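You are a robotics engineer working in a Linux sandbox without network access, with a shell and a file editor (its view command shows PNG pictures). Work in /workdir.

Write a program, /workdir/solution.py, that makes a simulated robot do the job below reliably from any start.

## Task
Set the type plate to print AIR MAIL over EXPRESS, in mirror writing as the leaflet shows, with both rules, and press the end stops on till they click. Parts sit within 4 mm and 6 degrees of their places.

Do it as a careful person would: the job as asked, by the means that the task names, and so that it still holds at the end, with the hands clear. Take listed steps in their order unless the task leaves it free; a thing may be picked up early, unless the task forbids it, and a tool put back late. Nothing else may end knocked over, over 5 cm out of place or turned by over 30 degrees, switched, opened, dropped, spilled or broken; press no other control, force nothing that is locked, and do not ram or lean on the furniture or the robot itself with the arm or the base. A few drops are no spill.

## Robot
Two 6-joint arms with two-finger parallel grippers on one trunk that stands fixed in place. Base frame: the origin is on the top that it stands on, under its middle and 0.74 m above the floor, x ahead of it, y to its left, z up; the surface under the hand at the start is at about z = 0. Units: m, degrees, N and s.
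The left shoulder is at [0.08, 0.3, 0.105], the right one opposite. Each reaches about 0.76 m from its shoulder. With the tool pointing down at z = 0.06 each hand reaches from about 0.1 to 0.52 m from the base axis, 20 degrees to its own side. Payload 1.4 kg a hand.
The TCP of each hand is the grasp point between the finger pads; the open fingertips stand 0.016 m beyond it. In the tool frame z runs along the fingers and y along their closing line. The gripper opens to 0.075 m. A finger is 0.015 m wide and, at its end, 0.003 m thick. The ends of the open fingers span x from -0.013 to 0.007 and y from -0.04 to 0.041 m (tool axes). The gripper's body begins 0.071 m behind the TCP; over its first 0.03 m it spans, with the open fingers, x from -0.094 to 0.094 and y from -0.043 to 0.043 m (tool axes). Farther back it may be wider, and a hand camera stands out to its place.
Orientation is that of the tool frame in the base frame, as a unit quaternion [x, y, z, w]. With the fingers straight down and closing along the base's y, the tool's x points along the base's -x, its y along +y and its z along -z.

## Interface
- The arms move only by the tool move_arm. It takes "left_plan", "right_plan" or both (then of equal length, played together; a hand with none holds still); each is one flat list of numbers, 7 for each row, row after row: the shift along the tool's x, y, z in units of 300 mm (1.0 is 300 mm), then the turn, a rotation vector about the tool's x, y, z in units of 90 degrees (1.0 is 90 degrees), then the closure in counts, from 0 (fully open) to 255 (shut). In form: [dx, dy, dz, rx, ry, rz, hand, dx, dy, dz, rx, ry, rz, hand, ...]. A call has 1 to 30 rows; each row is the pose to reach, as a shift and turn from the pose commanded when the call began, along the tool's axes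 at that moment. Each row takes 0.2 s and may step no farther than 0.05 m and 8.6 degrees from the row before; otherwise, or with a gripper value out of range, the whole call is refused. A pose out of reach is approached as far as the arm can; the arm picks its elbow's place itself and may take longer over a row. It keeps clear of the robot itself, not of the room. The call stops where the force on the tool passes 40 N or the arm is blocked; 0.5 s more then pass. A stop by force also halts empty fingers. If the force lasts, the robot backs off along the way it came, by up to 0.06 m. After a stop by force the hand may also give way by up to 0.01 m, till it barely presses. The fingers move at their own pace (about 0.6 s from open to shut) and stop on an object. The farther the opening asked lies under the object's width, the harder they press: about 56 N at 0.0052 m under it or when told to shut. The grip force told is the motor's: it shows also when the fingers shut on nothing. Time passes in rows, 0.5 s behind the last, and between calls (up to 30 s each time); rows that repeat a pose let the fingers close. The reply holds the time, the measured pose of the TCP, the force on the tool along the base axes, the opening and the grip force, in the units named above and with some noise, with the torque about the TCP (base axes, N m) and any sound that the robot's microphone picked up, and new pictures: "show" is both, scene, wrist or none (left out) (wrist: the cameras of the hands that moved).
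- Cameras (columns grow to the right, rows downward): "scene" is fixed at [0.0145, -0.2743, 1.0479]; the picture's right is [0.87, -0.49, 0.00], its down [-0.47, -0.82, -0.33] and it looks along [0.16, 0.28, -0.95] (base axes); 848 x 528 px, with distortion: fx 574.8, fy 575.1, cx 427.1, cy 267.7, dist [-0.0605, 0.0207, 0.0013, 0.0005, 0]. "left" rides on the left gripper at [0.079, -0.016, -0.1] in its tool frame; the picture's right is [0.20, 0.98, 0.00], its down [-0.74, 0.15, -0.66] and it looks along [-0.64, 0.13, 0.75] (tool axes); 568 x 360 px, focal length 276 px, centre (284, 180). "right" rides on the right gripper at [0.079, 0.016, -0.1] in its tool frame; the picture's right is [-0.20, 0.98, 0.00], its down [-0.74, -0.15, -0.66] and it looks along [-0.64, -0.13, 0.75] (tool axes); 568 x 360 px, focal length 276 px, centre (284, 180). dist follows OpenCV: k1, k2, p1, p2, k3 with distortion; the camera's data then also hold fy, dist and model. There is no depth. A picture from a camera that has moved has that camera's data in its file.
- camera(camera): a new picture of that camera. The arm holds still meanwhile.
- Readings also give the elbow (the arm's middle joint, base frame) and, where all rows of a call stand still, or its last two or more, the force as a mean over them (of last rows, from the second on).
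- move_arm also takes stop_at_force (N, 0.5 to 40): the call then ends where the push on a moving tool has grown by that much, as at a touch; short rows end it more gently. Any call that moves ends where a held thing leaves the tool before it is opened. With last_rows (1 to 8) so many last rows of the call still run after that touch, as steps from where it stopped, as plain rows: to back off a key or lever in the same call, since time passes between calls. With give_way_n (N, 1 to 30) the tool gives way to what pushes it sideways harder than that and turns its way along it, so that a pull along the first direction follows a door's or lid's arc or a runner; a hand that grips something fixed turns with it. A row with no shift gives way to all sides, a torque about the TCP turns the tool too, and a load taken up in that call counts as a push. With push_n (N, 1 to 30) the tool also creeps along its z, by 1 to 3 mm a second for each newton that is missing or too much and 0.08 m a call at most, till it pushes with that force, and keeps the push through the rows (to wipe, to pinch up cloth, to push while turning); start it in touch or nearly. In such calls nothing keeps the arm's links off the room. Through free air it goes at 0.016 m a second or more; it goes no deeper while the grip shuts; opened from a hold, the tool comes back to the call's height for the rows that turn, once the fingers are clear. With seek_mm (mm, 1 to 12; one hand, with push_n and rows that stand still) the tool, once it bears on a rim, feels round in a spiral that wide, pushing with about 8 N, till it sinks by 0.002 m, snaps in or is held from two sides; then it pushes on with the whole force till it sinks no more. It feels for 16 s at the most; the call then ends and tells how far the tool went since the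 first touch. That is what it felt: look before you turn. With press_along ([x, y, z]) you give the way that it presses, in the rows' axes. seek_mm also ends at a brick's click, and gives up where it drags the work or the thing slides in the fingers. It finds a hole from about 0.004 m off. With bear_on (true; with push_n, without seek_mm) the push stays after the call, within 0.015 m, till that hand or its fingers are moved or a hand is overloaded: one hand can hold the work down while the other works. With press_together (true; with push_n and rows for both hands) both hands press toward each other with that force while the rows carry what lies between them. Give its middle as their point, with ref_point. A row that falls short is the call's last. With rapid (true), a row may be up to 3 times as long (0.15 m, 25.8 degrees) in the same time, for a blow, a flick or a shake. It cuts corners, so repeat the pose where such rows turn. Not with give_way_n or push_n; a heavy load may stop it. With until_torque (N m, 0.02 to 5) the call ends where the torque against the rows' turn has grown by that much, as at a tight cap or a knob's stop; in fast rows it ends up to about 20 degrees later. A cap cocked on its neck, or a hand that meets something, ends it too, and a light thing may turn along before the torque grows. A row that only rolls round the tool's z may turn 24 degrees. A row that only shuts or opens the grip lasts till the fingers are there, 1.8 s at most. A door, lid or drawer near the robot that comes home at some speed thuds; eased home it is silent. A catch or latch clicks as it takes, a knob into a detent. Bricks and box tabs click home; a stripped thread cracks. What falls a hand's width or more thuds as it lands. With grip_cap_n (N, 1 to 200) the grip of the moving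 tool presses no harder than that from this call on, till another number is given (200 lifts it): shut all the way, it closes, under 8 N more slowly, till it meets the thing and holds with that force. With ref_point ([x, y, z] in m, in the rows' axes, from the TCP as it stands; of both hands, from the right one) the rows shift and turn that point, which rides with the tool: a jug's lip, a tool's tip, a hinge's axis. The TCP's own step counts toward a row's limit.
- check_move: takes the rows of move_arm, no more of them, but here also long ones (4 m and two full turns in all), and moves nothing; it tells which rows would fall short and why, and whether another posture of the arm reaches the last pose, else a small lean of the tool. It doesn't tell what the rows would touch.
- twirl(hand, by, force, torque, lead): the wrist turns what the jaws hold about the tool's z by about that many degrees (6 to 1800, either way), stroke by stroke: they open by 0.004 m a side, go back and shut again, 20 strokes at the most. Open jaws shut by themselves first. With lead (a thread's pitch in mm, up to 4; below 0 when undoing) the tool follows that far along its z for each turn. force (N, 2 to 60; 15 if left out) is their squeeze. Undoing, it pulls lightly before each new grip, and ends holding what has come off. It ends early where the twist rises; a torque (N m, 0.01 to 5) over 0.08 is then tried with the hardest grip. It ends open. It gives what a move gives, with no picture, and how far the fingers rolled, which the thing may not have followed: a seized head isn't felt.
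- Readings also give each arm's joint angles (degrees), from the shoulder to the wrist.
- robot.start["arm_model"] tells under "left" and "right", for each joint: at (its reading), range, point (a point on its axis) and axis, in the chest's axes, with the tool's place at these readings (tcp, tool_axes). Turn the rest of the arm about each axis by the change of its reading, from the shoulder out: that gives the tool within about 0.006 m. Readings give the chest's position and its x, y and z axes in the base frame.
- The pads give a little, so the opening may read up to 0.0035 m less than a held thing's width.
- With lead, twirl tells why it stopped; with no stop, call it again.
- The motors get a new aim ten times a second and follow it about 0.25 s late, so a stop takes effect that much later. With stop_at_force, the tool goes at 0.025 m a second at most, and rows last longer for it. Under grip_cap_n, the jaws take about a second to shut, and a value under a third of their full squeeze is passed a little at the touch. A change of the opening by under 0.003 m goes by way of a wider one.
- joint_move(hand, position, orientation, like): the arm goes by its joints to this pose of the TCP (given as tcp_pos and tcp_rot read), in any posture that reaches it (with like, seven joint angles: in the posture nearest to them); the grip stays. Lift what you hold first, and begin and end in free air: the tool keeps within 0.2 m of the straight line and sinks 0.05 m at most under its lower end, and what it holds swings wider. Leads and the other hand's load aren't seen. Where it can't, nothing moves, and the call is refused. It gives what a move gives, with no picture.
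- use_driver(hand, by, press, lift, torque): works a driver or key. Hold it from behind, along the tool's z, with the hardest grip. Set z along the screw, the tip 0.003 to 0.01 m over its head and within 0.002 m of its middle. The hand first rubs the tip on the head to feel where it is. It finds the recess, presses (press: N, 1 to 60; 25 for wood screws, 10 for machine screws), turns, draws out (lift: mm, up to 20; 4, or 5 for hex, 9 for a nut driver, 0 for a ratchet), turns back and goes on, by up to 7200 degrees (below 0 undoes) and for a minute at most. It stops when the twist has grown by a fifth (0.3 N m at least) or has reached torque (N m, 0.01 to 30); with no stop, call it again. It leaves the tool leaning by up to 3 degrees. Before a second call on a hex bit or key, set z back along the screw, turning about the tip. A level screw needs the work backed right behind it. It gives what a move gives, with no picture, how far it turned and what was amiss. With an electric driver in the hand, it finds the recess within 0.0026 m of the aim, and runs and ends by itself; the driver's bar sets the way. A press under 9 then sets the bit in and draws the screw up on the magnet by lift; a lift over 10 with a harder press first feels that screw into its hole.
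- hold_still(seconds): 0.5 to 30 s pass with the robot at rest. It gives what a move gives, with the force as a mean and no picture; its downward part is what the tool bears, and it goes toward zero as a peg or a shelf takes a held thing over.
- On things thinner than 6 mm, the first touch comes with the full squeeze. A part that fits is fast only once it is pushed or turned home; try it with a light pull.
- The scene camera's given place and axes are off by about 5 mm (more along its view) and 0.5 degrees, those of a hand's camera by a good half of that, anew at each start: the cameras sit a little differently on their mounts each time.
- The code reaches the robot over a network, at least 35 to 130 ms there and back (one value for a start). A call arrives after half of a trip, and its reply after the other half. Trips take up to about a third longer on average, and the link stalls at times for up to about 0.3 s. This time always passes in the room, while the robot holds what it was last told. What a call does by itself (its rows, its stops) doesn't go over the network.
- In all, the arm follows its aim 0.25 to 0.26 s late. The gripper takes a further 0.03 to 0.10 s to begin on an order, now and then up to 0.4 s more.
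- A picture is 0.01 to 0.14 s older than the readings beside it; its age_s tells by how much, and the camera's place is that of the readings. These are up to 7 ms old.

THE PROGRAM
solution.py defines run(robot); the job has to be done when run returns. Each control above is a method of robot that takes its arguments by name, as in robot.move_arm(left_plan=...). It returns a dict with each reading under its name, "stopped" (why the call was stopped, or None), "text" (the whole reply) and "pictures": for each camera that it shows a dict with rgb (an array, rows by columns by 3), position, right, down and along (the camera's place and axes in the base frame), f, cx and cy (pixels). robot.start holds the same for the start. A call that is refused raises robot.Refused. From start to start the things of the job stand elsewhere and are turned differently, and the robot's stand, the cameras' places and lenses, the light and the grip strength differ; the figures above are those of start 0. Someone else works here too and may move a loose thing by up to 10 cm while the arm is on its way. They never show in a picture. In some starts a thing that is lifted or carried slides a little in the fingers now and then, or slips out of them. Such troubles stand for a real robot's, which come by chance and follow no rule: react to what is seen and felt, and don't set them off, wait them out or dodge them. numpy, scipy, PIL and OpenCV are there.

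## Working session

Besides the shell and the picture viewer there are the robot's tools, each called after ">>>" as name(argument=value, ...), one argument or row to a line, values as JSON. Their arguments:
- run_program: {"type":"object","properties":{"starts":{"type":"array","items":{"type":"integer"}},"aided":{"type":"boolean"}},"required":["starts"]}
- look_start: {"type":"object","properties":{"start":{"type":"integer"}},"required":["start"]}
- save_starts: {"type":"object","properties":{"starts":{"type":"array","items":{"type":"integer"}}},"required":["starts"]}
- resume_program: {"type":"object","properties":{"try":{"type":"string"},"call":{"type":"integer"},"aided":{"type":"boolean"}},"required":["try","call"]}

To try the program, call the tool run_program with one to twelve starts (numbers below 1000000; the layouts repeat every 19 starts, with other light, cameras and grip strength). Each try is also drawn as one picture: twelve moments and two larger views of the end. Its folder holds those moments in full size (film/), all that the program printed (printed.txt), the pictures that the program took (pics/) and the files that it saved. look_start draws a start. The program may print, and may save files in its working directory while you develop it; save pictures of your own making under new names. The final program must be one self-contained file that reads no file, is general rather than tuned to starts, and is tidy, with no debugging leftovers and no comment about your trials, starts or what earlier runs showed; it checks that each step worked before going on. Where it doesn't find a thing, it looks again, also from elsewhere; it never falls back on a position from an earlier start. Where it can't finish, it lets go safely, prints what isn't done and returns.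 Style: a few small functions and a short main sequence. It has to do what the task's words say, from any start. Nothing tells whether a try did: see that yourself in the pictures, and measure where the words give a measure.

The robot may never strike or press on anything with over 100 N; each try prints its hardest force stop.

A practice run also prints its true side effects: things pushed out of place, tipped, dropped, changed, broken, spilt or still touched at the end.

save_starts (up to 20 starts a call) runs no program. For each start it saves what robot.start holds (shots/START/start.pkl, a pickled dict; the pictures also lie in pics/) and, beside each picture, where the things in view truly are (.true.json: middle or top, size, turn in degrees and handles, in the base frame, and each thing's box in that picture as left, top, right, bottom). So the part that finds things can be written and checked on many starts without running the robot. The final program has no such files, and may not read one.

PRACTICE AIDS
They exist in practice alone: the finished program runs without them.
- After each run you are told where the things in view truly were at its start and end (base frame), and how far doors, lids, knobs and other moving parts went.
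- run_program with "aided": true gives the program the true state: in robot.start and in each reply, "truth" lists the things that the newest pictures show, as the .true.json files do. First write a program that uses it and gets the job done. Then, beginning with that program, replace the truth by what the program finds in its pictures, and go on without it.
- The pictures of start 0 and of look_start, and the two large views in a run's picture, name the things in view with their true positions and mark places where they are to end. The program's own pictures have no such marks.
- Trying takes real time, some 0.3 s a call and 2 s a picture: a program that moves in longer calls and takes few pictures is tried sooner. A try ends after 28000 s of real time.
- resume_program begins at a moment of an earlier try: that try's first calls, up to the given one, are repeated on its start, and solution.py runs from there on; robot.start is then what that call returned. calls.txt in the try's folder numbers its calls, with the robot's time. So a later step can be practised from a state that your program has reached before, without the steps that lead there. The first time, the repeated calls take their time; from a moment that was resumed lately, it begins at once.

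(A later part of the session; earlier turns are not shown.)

```bash
cd /workdir && cat src/g_arm.py src/h_bench.py
```

```text
# ---------------------------------------------------------------- one arm

LINK_LOADS = [(1, 1.0, (0, 0, 0.13)), (2, 0.8, (0.12, 0, 0.05)), (3, 0.4, (0.05, 0, 0.02)), (4, 0.35, (0.02, 0, 0)),
              (5, 0.6, (0.08, 0, -0.01))]
PLAY = np.array([0.18, 0.1, 0.1, 0.25, 0.2, 0.2]) * DEG
FRICTION, STICKING = np.array([0.15, 0.35, 0.25, 0.15, 0.2, 0.2]) * DEG, 0.3 * DEG


def gravity_torques(side, joints):
    frames, torques = link_frames(side, joints), np.zeros(6)
    axes = np.array([frame[:3, :3] @ axis for frame, axis in zip(frames, JOINT_AXES)])
    origins = np.array([frame[:3, 3] for frame in frames[:6]])
    for link, mass, centre in LINK_LOADS:
        lever = apply(frames[link], centre) - origins
        torques += 9.8 * mass * (lever[:, 0] * axes[:, 1] - lever[:, 1] * axes[:, 0]) * (np.arange(6) <= link)
    return torques


class Calibration:
    """Kalman estimate of what lies between an arm's readings and its true pose: stand, joint zeros, sag and play."""

    def __init__(self, side):
        self.side = side
        self.state = np.concatenate([np.zeros(12), np.array([0, 0.05, 0.1, 0.3, 0.2, 0]) * DEG, np.zeros(6)])
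        spread = np.concatenate([np.array([9, 9, 5]) * MM, np.array([0.4, 0.4, 0.8, 1.2, 1.5, 1.5, 3, 1.5, 2.5]) * DEG,
                                 np.array([0, 0.12, 0.15, 0.4, 0.4, 0]) * DEG, PLAY])
        self.covariance = self.prior = np.diag(spread ** 2)

    def bend(self, joints, state):
        return state[6:12] + state[12:18] * gravity_torques(self.side, joints) + state[18:]

    def tool(self, joints, state=None):
        """The true pose of the tool at these readings."""
        state = self.state if state is None else state
        return twist(state[:6]) @ forward(self.side, joints + self.bend(joints, state))

    def joints(self, tools):
        """The readings at which the tool truly has this pose, or these poses."""
        joints = inverse(self.side, inv(twist(self.state[:6])) @ tools)
        typical = np.median(joints.reshape(-1, 6), 0)
        return joints - self.bend(typical - self.state[6:12], self.state)

    def moved(self, change):
        """The play is taken up anew as the joints move."""
        keep = np.concatenate([np.ones(18), np.full(6, np.exp(-0.1 - np.abs(change).max() / (12 * DEG)))])
        self.state, self.covariance = self.state * keep, self.covariance * np.outer(keep, keep)
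        self.covariance[18:, 18:] += np.diag(PLAY ** 2 * (1 - keep[18:] ** 2))

    def slopes(self, joints, frame):
        """How a thing seen at this pose would seem to move with each number of the state."""
        held = inv(self.tool(joints)) @ frame
        steps = np.eye(len(self.state)) * 1e-5
        return np.array([untwist(inv(frame) @ self.tool(joints, self.state + step) @ held) for step in steps]).T / 1e-5

    def spread(self, joints, frame):
        slopes = self.slopes(joints, frame)
        return np.sqrt(np.diag(slopes @ self.covariance @ slopes.T))

    def learn(self, joints, fit, known, spread):
        """Learn from the fit of a thing whose pose is known within the spread, unless the two are at odds."""
        slopes, miss = self.slopes(joints, fit.frame), untwist(inv(fit.frame) @ known)
        noise = np.linalg.inv(fit.information + np.eye(6)) + np.diag(np.square(spread))
        total = np.linalg.inv(slopes @ self.covariance @ slopes.T + noise)
        if miss @ total @ miss > 30:
            return False
        gain = self.covariance @ slopes.T @ total
        self.state = self.state + gain @ miss
        self.covariance = self.covariance - gain @ slopes @ self.covariance
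        return True


class Arm:
    """Moves one arm between true poses and keeps its latest readings and picture."""

    def __init__(self, robot, name):
        self.robot, self.name, self.side = robot, name, SIDES[name]
        self.calibration = Calibration(self.side)
        self.gains = white_balance(robot.start["pictures"][name])
        self.mount = camera_mount(self.side)
        self.joints, self.closure, self.adrift = None, 0, True
        self.sag, self.friction = np.zeros(6), FRICTION
        self.note(robot.start)
        self.command = forward(self.side, self.joints)
        self.measure_mount()

    def note(self, reply):
        self.reply, self.picture = reply, reply["pictures"].get(self.name)
        if self.picture:
            read = camera_pose(self.picture) @ inv(camera_mount(self.side))
        else:
            read = pose(Rotation.from_quat(self.read("tcp_rot")).as_matrix(), self.read("tcp_pos"))
        joints = inverse(self.side, read)
        if self.joints is not None:
            self.calibration.moved(joints - self.joints)
        self.joints = joints

    def read(self, quantity):
        return self.reply[f"{self.name}_{quantity}"]

    @property
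    def tool(self):
        return self.calibration.tool(self.joints)

    def view(self):
        if not self.picture:
            self.picture = self.robot.camera(camera=self.name)["pictures"][self.name]
        tool = self.tool
        hand = [apply(tool, body) for body in hand_bodies(self.read("opening"))]
        return View(self.picture, tool @ self.mount, self.gains).without(hand, 3)

    def measure_mount(self):
        """Find the camera's place on the hand from the open fingers in its picture."""
        nominal = camera_mount(self.side)
        fit = fit_edges(View(self.picture, nominal, self.gains), open_finger_edges, np.eye(4),
                        [0.003] * 3 + [0.004] * 3, (14, 10, 6, 4, 2.5))
        if fit.share > 0.6:
            self.mount = inv(fit.frame) @ nominal

    def anchor(self):
        """Make the commanded pose known by an absolute move; only in free air."""
        target = forward(self.side, np.clip(self.joints, JOINT_LOW, JOINT_HIGH))
        self.note(self.robot.joint_move(hand=self.name, position=target[:3, 3].tolist(), like=list(self.read("joint angles")),
                                        orientation=Rotation.from_matrix(target[:3, :3]).as_quat().tolist()))
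        self.command, self.adrift = target, False

    def command_for(self, target, start):
        """The pose to command for a true pose, allowing for sag and for the friction on the way from these joint angles."""
        joints = self.calibration.joints(target)
        lag = self.sag + self.friction * np.tanh((joints - start) / STICKING)
        return forward(self.side, np.clip(joints + lag, JOINT_LOW, JOINT_HIGH))

    def plan(self, commands):
        """The robot's rows for these commanded poses."""
        rows = [np.append(untwist(inv(self.command) @ row) / np.repeat([0.3, np.pi / 2], 3), self.closure) for row in commands]
        return {f"{self.name}_plan": np.ravel(rows).tolist()}

    def send(self, commands, step=30 * MM, rest=0, look=False, **options):
        """Go through these commanded poses in short rows; False if the arm was stopped."""
        poses = [self.command]
        for command in commands:
            start, way = poses[-1], untwist(inv(poses[-1]) @ command)
            count = int(max(np.linalg.norm(way[:3]) / step, np.linalg.norm(way[3:]) / (7.5 * DEG))) + 1
            poses += [blend(start, command, (k + 1) / count) for k in range(count)]
        poses = poses[1:] + poses[-1:] * rest
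        while poses:
            batch, poses = poses[:30], poses[30:]
            self.note(self.robot.move_arm(**self.plan(batch), show="wrist" if look and not poses else "none", **options))
            self.command = batch[-1]
            halted = bool(self.reply["stopped"]) or "out of reach" in self.reply["text"]
            if halted or "push_n" in options:
                trace("stopped", self, self.reply["stopped"], self.read("wrist_force"))
                self.command, self.adrift = forward(self.side, self.joints), True
            if halted:
                return False
        return True

    def move(self, *targets, **options):
        """Go through these true poses, and learn from how far the joints then trail; False if the arm was stopped."""
        starts = [self.joints] + [self.calibration.joints(target) for target in targets[:-1]]
        if not self.send([self.command_for(*pair) for pair in zip(targets, starts)], **options):
            return False
        way = np.tanh((self.joints - starts[-1]) / STICKING)
        surprise = np.clip(inverse(self.side, self.command) - self.joints - self.sag - self.friction * way, -0.6 * DEG, 0.6 * DEG)
        self.sag, self.friction = self.sag + 0.35 * surprise, np.maximum(self.friction + 0.05 * surprise * way, 0)
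        return True

    def falls_short(self, *targets):
        """For each of these true poses in turn, whether the robot says that it would not get there."""
        text = self.robot.check_move(**self.plan([self.command_for(target, self.joints) for target in targets]))["text"]
        rows = re.findall(r"\d+", "".join(re.findall(r"fall short: rows?([\d, ]+)", text)))
        return [str(row + 1) in rows for row in range(len(targets))]

    def rise(self, height, **options):
        return self.send([raised(self.command, height)], **options)

    def open_to(self, opening):
        """Set the opening for the moves that follow."""
        self.closure = int(round(255 * np.clip(1 - opening / FULL_OPENING, 0, 1)))

    def grip(self, opening, **options):
        self.open_to(opening)
        return self.send([], rest=3, **options)
# ---------------------------------------------------------------- the map of the table

AREA_CENTRE, AREA_HALF, CELL = np.array([0.3, 0.0]), 0.8, 5 * MM
IN_SIGHT = np.array([0.005] * 3 + [0.04] * 3)
ROUGHLY = 3 * IN_SIGHT
AREA_SHAPE = (round(2 * AREA_HALF / CELL) + 1,) * 2


def map_value(grid, points):
    cells = np.clip(np.round((points[..., :2] - AREA_CENTRE + AREA_HALF) / CELL).astype(int), 0, AREA_SHAPE[0] - 1)
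    return grid[cells[..., 1], cells[..., 0]]


def distance_from(mask):
    """Each cell's distance from a region of the map; negative inside it."""
    return (ndimage.distance_transform_edt(~mask) - ndimage.distance_transform_edt(mask)) * CELL if mask.any() else 1.0 + mask


def is_bare(view, part):
    """Whether the picture shows the table where this part should be."""
    pixels = view.project(apply(part.frame, part.shape.corners * [0.6, 0.6, 0.4] + UP * 6 * MM))
    pixels = np.linspace(pixels, pixels[::-1], 7)
    clear = sample(view.clear, pixels) > 0.99
    return clear.mean() > 0.5 and is_green(sample(view.rgb, pixels))[clear].mean() > 0.8


class Bench:
    """What is known of the table: the plate, the parts set in it, the loose parts, free ground and tall things."""

    def __init__(self):
        self.plate, self.way_round, self.placed, self.parts = None, 0, [], []
        self.known, self.green, self.white = np.zeros((3,) + AREA_SHAPE, bool)
        self.free_room = self.tall_room = self.table_room = None
        self.failures = []

    def note_plate(self, view):
        """Find the plate in the fixed camera's view; once the hands have seen it, only a clear shift near by counts."""
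        centre, half = (self.plate[:3, 3], 0.26) if self.way_round else (AREA_CENTRE, 0.55)
        rough, score = find_plate(view, centre, half)
        if score < 1.5:
            return False
        frame = self.fit_outline(view, nearest_half_turn(rough, self.plate) if self.way_round else rough, ON_TABLE, (8, 5, 3))
        if self.way_round and (np.abs(untwist(inv(self.plate) @ frame)) < [10 * MM] * 3 + [3 * DEG] * 3).all():
            return False
        self.plate = frame
        return True

    def fit_outline(self, view, rough, leeway, reaches):
        return fit_edges(view.silhouettes().without(self.placed_hulls(rough)), plate_outline, rough, leeway, reaches).frame

    def seek_plate(self, view):
        """The best fit of the plate near its place on the map and, while it is empty, also the other way round."""
        rough = find_plate(view, self.plate[:3, 3], 0.25, yaw_of(self.plate) + YAWS[:5] - YAWS[2])[0]
        outline = self.fit_outline(view, rough, ROUGHLY, (48, 32, 24, 16, 16, 10, 6, 3))
        steps = np.arange(-20, 21, 5) if self.placed else (0, -4, 4)
        shifts = [shift(x * MM, y * MM) for x, y in itertools.product(steps, steps)]
        return [max((self.fit_plate(view, guess @ offset, ROUGHLY) for offset in shifts), key=lambda fit: fit.hits)
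                for guess in [outline] + [outline @ HALF_TURN] * (not self.placed)]

    def fit_plate(self, view, guess, leeway):
        """Fit the plate by those of its edges that its parts leave in sight, and by the nearer letters."""
        eye = apply(inv(guess), view.camera[:3, 3])
        rows = plate_edges(eye)
        rows = [rows[sample(view.without(self.placed_hulls(guess), 3).clear, view.project(apply(guess, rows[:, :3]))) > 0.99]]
        for part in self.placed:
            if part.kind in GLYPHS and unit(eye - part.place - UP * RELIEF)[2] > 0.5:
                ink = part.shape.edges(eye - part.place)
                rows.append(ink[(ink[:, 9:] == RED).all(1)][::3] + np.r_[part.place, np.zeros(9)])
        return fit_edges(view, lambda _: np.vstack(rows), guess, leeway, (7, 5, 3, 2))

    def note_ground(self, view):
        """Map the bare table, where it ends, and the white boards that stand on it."""
        plan = Plan(view, AREA_CENTRE, AREA_HALF, CELL, 0.0)
        self.known |= plan.clear
        self.green[plan.clear] = plan.green[plan.clear]
        self.white[plan.clear] = (~plan.green & ~plan.warm & (plan.bright > 140))[plan.clear]
        nearest = tuple(ndimage.distance_transform_edt(~self.known, return_distances=False, return_indices=True))
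        table = np.uint8(self.green[nearest])
        if self.plate is not None:
            corners = apply(self.plate, box(*PLATE_HALF + 25 * MM, 0, 0))[:4, :2]
            cv2.fillConvexPoly(table, np.int32((corners - plan.origin) / CELL), 1)
        beyond = cv2.morphologyEx(1 - table, cv2.MORPH_OPEN, cv2.getStructuringElement(cv2.MORPH_ELLIPSE, (11, 11))) > 0
        white, boards = np.uint8(self.white & beyond), np.zeros(AREA_SHAPE, np.uint8)
        for outline in cv2.findContours(cv2.dilate(white, np.ones((3, 3))), cv2.RETR_EXTERNAL, cv2.CHAIN_APPROX_SIMPLE)[0]:
            if cv2.contourArea(outline) * CELL ** 2 > 0.006:
                cv2.fillConvexPoly(boards, cv2.convexHull(outline), 1)
        self.tall_room, self.table_room = distance_from(beyond & (boards > 0)[nearest]), distance_from(beyond)
        self.free_room = distance_from(~ndimage.median_filter(self.green, 3))

    def note_parts(self, view, centre, half):
        """Bring the loose parts round this point up to date; returns those that were seen."""
        if self.plate is not None:
            view = view.without([apply(self.plate, PLATE_HULL)] + self.placed_hulls(self.plate), 0)
        seen = []
        for found in find_parts(view, centre, half):
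            found.seen_close = view.pixel_size(found.place) < MM and unit(view.camera[:3, 3] - found.place)[2] > 0.6
            part = next((part for part in self.parts if part.matches(found)), found)
            if part is found:
                self.parts.append(found)
            else:
                part.merge(found)
            seen.append(part)
        self.parts = [part for part in self.parts if (part in seen or not is_bare(view, part)) and not self.overlaps(part)]
        return [part for part in seen if part in self.parts]

    def overlaps(self, part):
        """Whether the plate or a rule lies where this part seemed to be."""
        boxes = [(rule.frame, rule.shape.hull) for rule in self.parts if rule.kind == "rule" and part.kind != "rule"]
        boxes += [(self.plate, PLATE_HULL)] * (self.plate is not None)
        return any(box_distance(part.place, frame, hull) < 8 * MM for frame, hull in boxes)

    def forget(self, part):
        self.parts = [other for other in self.parts if other is not part]

    def placed_hulls(self, plate):
        return [apply(plate @ part.frame, part.shape.hull) for part in self.placed]

    def room(self, points, but=None):
        """Distance from these points to all that lies on the table."""
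        boxes = [(part.frame, part.shape.hull) for part in self.parts if part is not but] + [(self.plate, PLATE_HULL)]
        boxes += [(self.plate @ part.frame, part.shape.hull) for part in self.placed]
        return np.min([box_distance(points, frame, hull) for frame, hull in boxes], 0)

    def free_frames(self, kind):
        """Poses on the bare table, twelve yaws for each spot, and the room that a part would have in them."""
        spots = np.mgrid[0.12:0.66:0.045, -0.54:0.55:0.045].reshape(2, -1).T
        spots = spots[map_value(self.free_room, spots) > 30 * MM]
        frames = np.array([[flat_pose(*spot, yaw) for yaw in YAWS[::6]] for spot in spots]).reshape(-1, 12, 4, 4)
        points = apply(frames, SHAPES[kind].outline)
        room = np.minimum(map_value(self.free_room, points), self.room(points)).min(-1)
        keep = room.max(1) > 18 * MM
        return frames[keep], room[keep]
```

```bash
cd /workdir && cat src/i_plan.py src/k_job.py
```

```text
# ---------------------------------------------------------------- choosing grips and paths

HOVER, TIP_HEIGHT, FINGER_GAP = 50 * MM, 11 * MM, 8 * MM
REGRIP_COST, TOO_COSTLY = 1.0, 20.0
LEANS = (-30, -15, 0, 15, 25, 35, 45, 50, 54)
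SKEWS = np.radians([0, -15, 15, -28, 28, -40, 40])
PAD = np.array([[7, 0, -20], [7, 0, 16], [-5.5, 0, 16], [-37.4, 0, -20]]) * MM
# Balls round the hand, in the tool frame; points of the right hand, and how far they keep from a post of the robot.
HAND_POINTS = np.array([[0, 0, 0], [-30, 0, -40], [85, 0, -112], [-40, 0, -85]]) * MM
HAND_RADII = np.array([28, 45, 35, 58]) * MM
POST_POINTS = np.array([[0, 0, 0], [-30, 0, -40], [105, 23, -107], [-28, 0, -80]]) * MM
POST_DISTANCES = np.array([75, 80, 66, 130]) * MM
BOARD_SLOPE, TUCKED_REACH = 0.15, 0.29


@dataclass(eq=False)
class Grip:
    """The tool's pose in the frame of a part, the width held, and whether the part can be set in the plate so."""
    tool: np.ndarray
    width: float
    cost: float = 0.0
    sets: bool = False
    middle: np.ndarray = None

    def swing(self, skew):
        """How a part moves that lies askew between the pads when they shut."""
        return shift(*self.middle) @ flat_pose(0, 0, skew) @ shift(*-self.middle)

    def opening(self, skew):
        return self.width + 2 * FINGER_GAP + 30 * MM * np.tan(np.abs(skew))


@dataclass
class Move:
    """A pick; the part then goes to a spot on the table for a new grip, or else into the plate."""
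    cost: float
    arm: Arm
    part: Part
    frame: np.ndarray
    grip: Grip
    skew: float
    goal: np.ndarray
    sets: bool

    def tool(self, frame):
        """Where the hand takes the part from this pose."""
        return frame @ self.grip.swing(self.skew) @ self.grip.tool


def pad_pose(lean):
    """Tool pose at which the pads lie over the middle of a part, their tips above the rim of a channel."""
    tool = tool_pose((0, 0, 0), 0, lean)
    outline = apply(tool, np.linspace(PAD[:-1], PAD[1:], 40).reshape(-1, 3))
    height = TIP_HEIGHT - outline[:, 2].min()
    touching = outline[outline[:, 2] + height <= BODY, 0]
    return shift(-(touching.min() + touching.max()) / 2, 0, height) @ tool


@lru_cache(maxsize=None)
def grips_for(kind):
    """A rule is set held off its middle, so that the camera sees one end; a block, a little away from its neighbour."""
    grips, block = [], kind in BLOCK_KINDS
    offsets = (-30, -68, 68) if kind == "rule" else (0,)
    for quarter, lean, offset in itertools.product(range(0, 4, 1 if block else 2), LEANS, offsets):
        side = flat_pose(0, 0, quarter * np.pi / 2)
        middle = apply(side, [(offset - 6 * (block and lean > 45)) * MM, 0, 0]) - [3 * MM * (block and quarter % 2 == 0), 0, 0]
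        cost = 0.3 * ((lean - 12) / 30) ** 2 + 0.8 * (lean > 45) + 0.6 * (offset != offsets[0])
        sets = quarter % 2 == 0 and offset == offsets[0] and lean in ((15, 25, 35) if block else (0, 15, 25))
        grips.append(Grip(shift(*middle) @ side @ pad_pose(lean * DEG), 2 * SHAPES[kind].half[1 - quarter % 2], cost, sets, middle))
    return grips


def drawn_back(tools, height):
    """Raised by that much and, where the fingers lean far forward, also backed off, so as to stay within reach."""
    tools = raised(tools, height)
    tools[..., :2, 3] -= 0.5 * height * tools[..., :2, 2] * (tools[..., 2:3, 0] < -np.sin(40 * DEG))
    return tools


def squeeze(room, comfort):
    """A cost that is nought with comfortable room, one with none, and grows fast beyond."""
    return np.clip(1 - room / comfort, 0, None) ** 3


def arm_balls(side, tools, joints):
    """Middles and radii of balls round the hand, the wrist's motor and the forearm."""
    swing, pitch = joints[..., 0], joints[..., 1:4].sum(-1)
    outward = np.stack([np.cos(swing) * np.sin(pitch), np.sin(swing) * np.sin(pitch), np.cos(pitch)], -1)
    wrist = apply(tools, -(TOOL_OFFSET @ TOOL_AXES)[None])
    forearm = wrist + (arm_root(side) - wrist) * [[0.2, 0.2, 0], [0.4, 0.4, 0]]
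    points = np.concatenate([apply(tools, HAND_POINTS), wrist + 0.06 * outward[..., None, :], forearm], -2)
    return points, np.append(HAND_RADII, [0.04] * 3)


def board_room(bench, points, radii):
    """Distance of some balls from the boards, which lean backward."""
    return (map_value(bench.tall_room, points) + BOARD_SLOPE * points[..., 2] - radii).min(-1)


def post_distances(side, points):
    """Distances from the arm's own axis, from the trunk and, less some room, from the other arm's axis."""
    posts = (arm_root(side), 0), (np.zeros(3), 0), (arm_root(-side), 30 * MM)
    return np.min([np.linalg.norm((points - post)[..., :2], axis=-1) - more for post, more in posts], 0)


def pose_cost(arm, bench, tools, board_comfort=30 * MM):
    """How near a stack of tool poses comes to the joints' limits, the robot itself, the boards and the table's edge."""
    joints = arm.calibration.joints(tools)
    cost = np.where(joint_room(joints) < 1.5 * DEG, 1e3, 3 * squeeze(joint_room(joints), 16 * DEG))
    posts = post_distances(arm.side, apply(tools, POST_POINTS * [1, -arm.side, 1])) - POST_DISTANCES
    points, radii = arm_balls(arm.side, tools, joints)
    if arm.held:
        load = apply(tools @ arm.hold, arm.held.shape.outline)
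        posts = np.concatenate([posts, post_distances(arm.side, load) - 55 * MM], -1)
        points, radii = np.concatenate([points, load], -2), np.append(radii, np.zeros(load.shape[-2]))
    overhang = np.minimum(radii - map_value(bench.table_room, points), post_distances(arm.side, points) + radii - TUCKED_REACH)
    cost += 1.5 * np.clip(overhang.max(-1) / (30 * MM), 0, 1)
    return cost + 3 * squeeze(posts.min(-1), 25 * MM) + 3 * squeeze(board_room(bench, points, radii), board_comfort)


def grip_cost(arm, bench, frames, grip, but=None, skews=0.0, in_plate=False):
    """Cost of holding a part so, in each of a stack of poses, and of lifting it from there."""
    tools = frames @ grip.tool
    cost = grip.cost + np.maximum(pose_cost(arm, bench, tools), pose_cost(arm, bench, drawn_back(tools, HOVER)))
    for tool, penalty in [failure for other, *failure in bench.failures if other is arm]:
        alike = (tools[..., :3, :3] * tool[:3, :3]).sum((-1, -2)) > 1 + 2 * np.cos(8 * DEG)
        cost += penalty * (alike & (np.linalg.norm(tools[..., :3, 3] - tool[:3, 3], axis=-1) < 18 * MM))
    camera = apply(tools, np.array([[75, 0, -100]]) * MM)
    cost += 3 * squeeze(np.minimum(bench.room(camera, but), camera[..., 2])[..., 0] - 22 * MM, 12 * MM)
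    if in_plate:
        return cost
    across = np.multiply.outer(grip.opening(skews) / 2 + 3 * MM, [[0, 1, 0], [0, -1, 0]] * 2)
    fingers = across + np.repeat([[0, 0, 12 * MM], [-15 * MM, 0, 0]], 2, 0)
    return cost + 3 * squeeze(bench.room(apply(tools, fingers), but).min(-1) - 7 * MM, 8 * MM)


def picking_costs(arm, bench, part, grip):
    """Cost of a grip for each frame in which the part looks the same, and for each skew."""
    skews = SKEWS[:{"rule": None, "stop": 1}.get(part.kind, 3)]
    frames, halfway = (part.alike()[:, None] @ [grip.swing(share * skew) for skew in skews] for share in (1, 0.5))
    swept = bench.room(apply(np.array([frames, halfway]), part.shape.outline), part).min((0, -1))
    return grip_cost(arm, bench, frames, grip, part, skews) + (skews != 0) * (0.5 + 3 * np.abs(skews) + 5 * squeeze(swept, 20 * MM))


def plan_move(bench, arms, parts, slot):
    """The first move on the cheapest way of one of these like parts to its slot, with up to two regrips."""
    kind, goal = parts[0].kind, bench.plate @ slot
    ways = [(arm, grip) for arm in arms for grip in grips_for(kind)]
    setting = np.array([grip_cost(arm, bench, goal[None], grip, in_plate=True)[0] if grip.sets else np.inf for arm, grip in ways])
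    picking = [np.array([picking_costs(arm, bench, part, grip) for arm, grip in ways]) for part in parts]
    staging, spots = np.full(len(ways), np.inf), [None] * len(ways)
    if min((costs[..., 0].min(1) + setting).min() for costs in picking) > setting.min() + REGRIP_COST:
        staging, spots = staging_costs(bench, ways, kind, setting)
    moves = []
    for part, costs in zip(parts, picking):
        regrip = staging + REGRIP_COST * (1 + part.regrips)
        total = costs + regrip[:, None, None]
        total[..., 0] = costs[..., 0] + np.minimum(setting, regrip)[:, None]
        way, alike, skew = np.unravel_index(total.argmin(), total.shape)
        sets = skew == 0 and setting[way] <= regrip[way]
        moves.append(Move(total.min(), ways[way][0], part, part.alike()[alike], ways[way][1], SKEWS[skew], goal if sets else spots[way], sets))
    return min(moves, key=lambda move: move.cost)


def lying_cost(bench, frames, room):
    return 2 * squeeze(room - 15 * MM, 25 * MM) + 0.3 * np.linalg.norm(frames[..., :2, 3] - bench.plate[:2, 3], axis=-1)


def staging_costs(bench, ways, kind, setting):
    """For each way to hold a part: the cost of going on by way of a spot on the table, and the best spot."""
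    frames, room = bench.free_frames(kind)
    if not len(frames):
        return np.full(len(ways), np.inf), [None] * len(ways)
    holding = np.array([grip_cost(arm, bench, frames, grip) for arm, grip in ways])
    lying = lying_cost(bench, frames, room)
    onward = setting
    for _ in range(2):
        value = (holding + onward[:, None, None]).min(0)
        value = np.min([np.roll(value, 12 * k // SHAPES[kind].turns, 1) for k in range(SHAPES[kind].turns)], 0)
        via = (holding + lying + value).reshape(len(ways), -1)
        onward = np.minimum(setting, via.min(1) + REGRIP_COST)
    return via.min(1), frames.reshape(-1, 4, 4)[via.argmin(1)]


def polar(side, tool):
    """A tool pose as swing, radius, height, heading against the swing, and tilt."""
    out = tool[:3, 3] - arm_root(side)
    swing, heading = np.arctan2(out[1], out[0]), yaw_of(tool @ np.diag([-1.0, 1, -1, 1]))
    tilt = turn_vector(turn(-UP * heading) @ tool[:3, :3] @ np.diag([-1.0, 1, -1]))
    return np.array([swing, np.hypot(*out[:2]), tool[2, 3], wrap(heading - swing), *tilt])


def from_polar(side, numbers):
    swing, radius, height, heading = numbers[:4]
    place = arm_root(side) * [1, 1, 0] + [radius * np.cos(swing), radius * np.sin(swing), height]
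    return pose(turn(UP * (swing + heading)) @ turn(numbers[4:]) @ np.diag([-1.0, 1, -1]), place)


def follow(side, route):
    """Closely spaced poses along a route that is given in polar numbers."""
    poses = []
    for a, b in zip(route, route[1:]):
        change = b - a
        length = np.linalg.norm(change[:3] * [max(a[1], b[1]), 1, 1])
        count = int(max(length / (29 * MM), np.linalg.norm([change[0] + change[3], *change[4:]]) / (7.2 * DEG))) + 1
        poses += [from_polar(side, a + change * (k + 1) / count) for k in range(count)]
    return np.array(poses)


def plan_path(arm, bench, goal):
    """Poses round the arm's axis to the goal, drawn in or out for the swing as far as it takes to keep clear."""
    first, last = polar(arm.side, arm.tool), polar(arm.side, goal)
    paths = [follow(arm.side, [first, last])]
    if pose_cost(arm, bench, paths[0], 90 * MM).max() < 0.3:
        return paths[0]
    for radius, shares in itertools.product((0.225, 0.28, 0.34, 0.42), ([0, 1], [0, 0.7], [0.3, 1], [0.3, 0.7])):
        corners = first + np.outer(shares, last - first)
        corners[:, 1], corners[:, 5] = radius, corners[:, 5].clip(-30 * DEG, 0)
        paths.append(follow(arm.side, [first, *corners, last]))
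    return min(paths, key=lambda path: (pose_cost(arm, bench, path) + 0.3 * pose_cost(arm, bench, path, 90 * MM) + 0.08).sum())


def plan_look(arm, bench, point, height, aside=0.0, back=0.0):
    """Cost and pose for a steep look at a point, if possible turned aside and drawn back by that much."""
    swing = polar(arm.side, shift(*point))[0]
    options = np.array(list(itertools.product(np.radians(range(-105, 106, 15)), np.radians([-20, 0, 15, 30, 45]),
                                              (0, 0.04, 0.08, 0.13, 0.18))))
    tools = np.array([tool_pose(point, swing + heading, lean) for heading, lean, _ in options])
    tools[:, :2, 3] -= options[:, 2:] * np.column_stack([np.cos(swing + options[:, 0]), np.sin(swing + options[:, 0])])
    tools[:, 2, 3] = height
    cost = pose_cost(arm, bench, tools) + np.abs(options - [aside, 0, back]) @ [0.4, 0.6, 6]
    return cost.min(), tools[cost.argmin()]


def tucked_pose(side, swing):
    return from_polar(side, [swing, 0.225, 0.14, 0, 0, -25 * DEG, 0])


def parking_swing(arm, bench, widest=75 * DEG):
    """How far the tucked arm can swing outward before it nears a board or wall."""
    swings = arm.side * np.arange(0, widest + DEG, 5 * DEG)
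    tools = np.array([tucked_pose(arm.side, swing) for swing in swings])
    room = board_room(bench, *arm_balls(arm.side, tools, inverse(arm.side, tools)))
    return swings[max(0, np.cumprod(room > 50 * MM).sum() - 1)]
# ---------------------------------------------------------------- the job

def setting_order():
    """Each part with its pose on the plate, in the leaflet's order: the lines from the right, rules, end stops."""
    steps = []
    for line, (_, wall, middle, _) in zip((["A", "I", "R", "blank", "M", "A", "I", "L"], "EXPRESS"), CHANNELS):
        steps += [(kind, shift(wall - (k + 0.5) * PITCH, middle, PLATE_FLOOR)) for k, kind in enumerate(line)]
    steps += [("rule", shift(0, middle, PLATE_FLOOR)) for middle in CHANNELS[2:, 2]]
    return steps + [("stop", shift(*pin, PLATE_FLOOR)) for pin in PINS]


class Job:
    def __init__(self, robot):
        self.robot, self.bench = robot, Bench()
        self.arms = [Setter(robot, name, self.bench) for name in SIDES]
        self.survey(robot.start["pictures"]["scene"])

    def survey(self, picture=None):
        """Bring the map up to date from the fixed camera."""
        picture = picture or self.robot.camera(camera="scene")["pictures"]["scene"]
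        arms = [body for arm in self.arms for body in arm_bodies(arm.side, arm.joints)]
        view = View(picture, camera_pose(picture), white_balance(picture)).without(arms)
        if self.bench.note_plate(view):
            for arm in self.arms:
                arm.doubt_calibration()
        self.bench.note_ground(view)
        self.bench.note_parts(view, AREA_CENTRE, 0.65)
        trace("survey", self.bench)

    def prepare(self):
        """Move the arms out of the fixed camera's view, map the table and calibrate the arms."""
        for arm in self.arms:
            arm.lift()
            arm.move(tucked_pose(arm.side, arm.joints[0]))
        self.survey()
        self.stand_back()
        if self.bench.plate is None:
            raise Setback("the plate is not in sight")
        for arm in sorted(self.arms, key=lambda arm: np.linalg.norm(arm_root(arm.side) - self.bench.plate[:3, 3])):
            self.use(arm)
        return True

    def stand_back(self):
        """Empty the hands, park the arms and take stock."""
        for arm in self.arms:
            arm.lift()
            if arm.held:
                self.survey()
                arm.lay_aside()
        for arm in self.arms:
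            arm.park()
        self.survey()
        return True

    def use(self, arm):
        for other in self.arms:
            if other is not arm:
                other.park()
        if not arm.calibrated:
            arm.calibrate()
        return arm

    def loose(self, kind):
        return [part for part in self.bench.parts if part.kind == kind]

    def search(self, kind):
        """Look for a part of this kind with the fixed camera, then with the hands."""
        self.stand_back()
        doubtful = [part for part in self.bench.parts if kind in BLOCK_KINDS and part.kind in BLOCK_KINDS and not part.seen_close]
        doubtful.sort(key=lambda part: -part.evidence[BLOCK_KINDS.index(kind)].max() / part.evidence.max())
        grid = np.mgrid[0.14:0.7:0.13, -0.52:0.53:0.13, 0:1].reshape(3, -1).T
        grid = sorted(grid[map_value(self.bench.table_room, grid) > 0], key=lambda point: np.linalg.norm(point - self.bench.plate[:3, 3]))
        for point in [part.place for part in doubtful[:4]] + grid:
            if self.loose(kind):
                return
            arm = min(self.arms, key=lambda arm: plan_look(arm, self.bench, point, 0.09)[0])
            if self.use(arm).look_at(point, 0.09):
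                arm.see_parts(point, 0.2)

    def choose(self, kind, slot):
        """The cheapest move that the robot finds clear of itself."""
        for _ in range(15):
            move = plan_move(self.bench, self.arms, self.loose(kind), slot)
            trace("move", move)
            if move.cost > TOO_COSTLY:
                break
            arm = self.use(move.arm)
            arm.open_to(move.grip.opening(move.skew))
            barred = [tool for tool in (move.tool(move.frame), move.goal @ move.grip.tool) if not arm.reaches(tool)]
            if not barred:
                return move
            self.bench.failures += [(arm, tool, 10) for tool in barred]
        raise Setback(f"the {kind} is out of reach")

    def place(self, kind, slot):
        """Bring a part of this kind into its slot, or a regrip nearer to it; whether it is in."""
        if not self.loose(kind):
            self.search(kind)
        if not self.loose(kind):
            raise Setback(f"no {kind} is found")
        move, failures = self.choose(kind, slot), self.bench.failures
        failures.append((move.arm, move.tool(move.frame), 2))
        move.arm.pick(move)
        failures[-1] = (move.arm, move.goal @ move.grip.tool, 2)
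        if move.sets:
            move.arm.set_in(slot)
        else:
            move.arm.put_down(move.goal)
        failures.pop()
        return move.sets

    def persist(self, step, *arguments):
        """Repeat a step till it is done, standing back after each setback; False if that leads nowhere."""
        troubled = False
        for _ in range(10):
            try:
                if troubled:
                    troubled = not self.stand_back()
                if step(*arguments):
                    return True
            except (Setback, self.robot.Refused) as trouble:
                print(f"Setback: {trouble}.")
                trace("setback", trouble)
                troubled = True
        return False


def run(robot):
    job = Job(robot)
    steps = setting_order()[len(job.bench.placed):]
    if job.persist(job.prepare):
        while steps and job.persist(job.place, *steps[0]):
            steps.pop(0)
    job.persist(job.stand_back)
    print("Not set: " + ", ".join(kind for kind, _ in steps) if steps else "The plate is set.")
```

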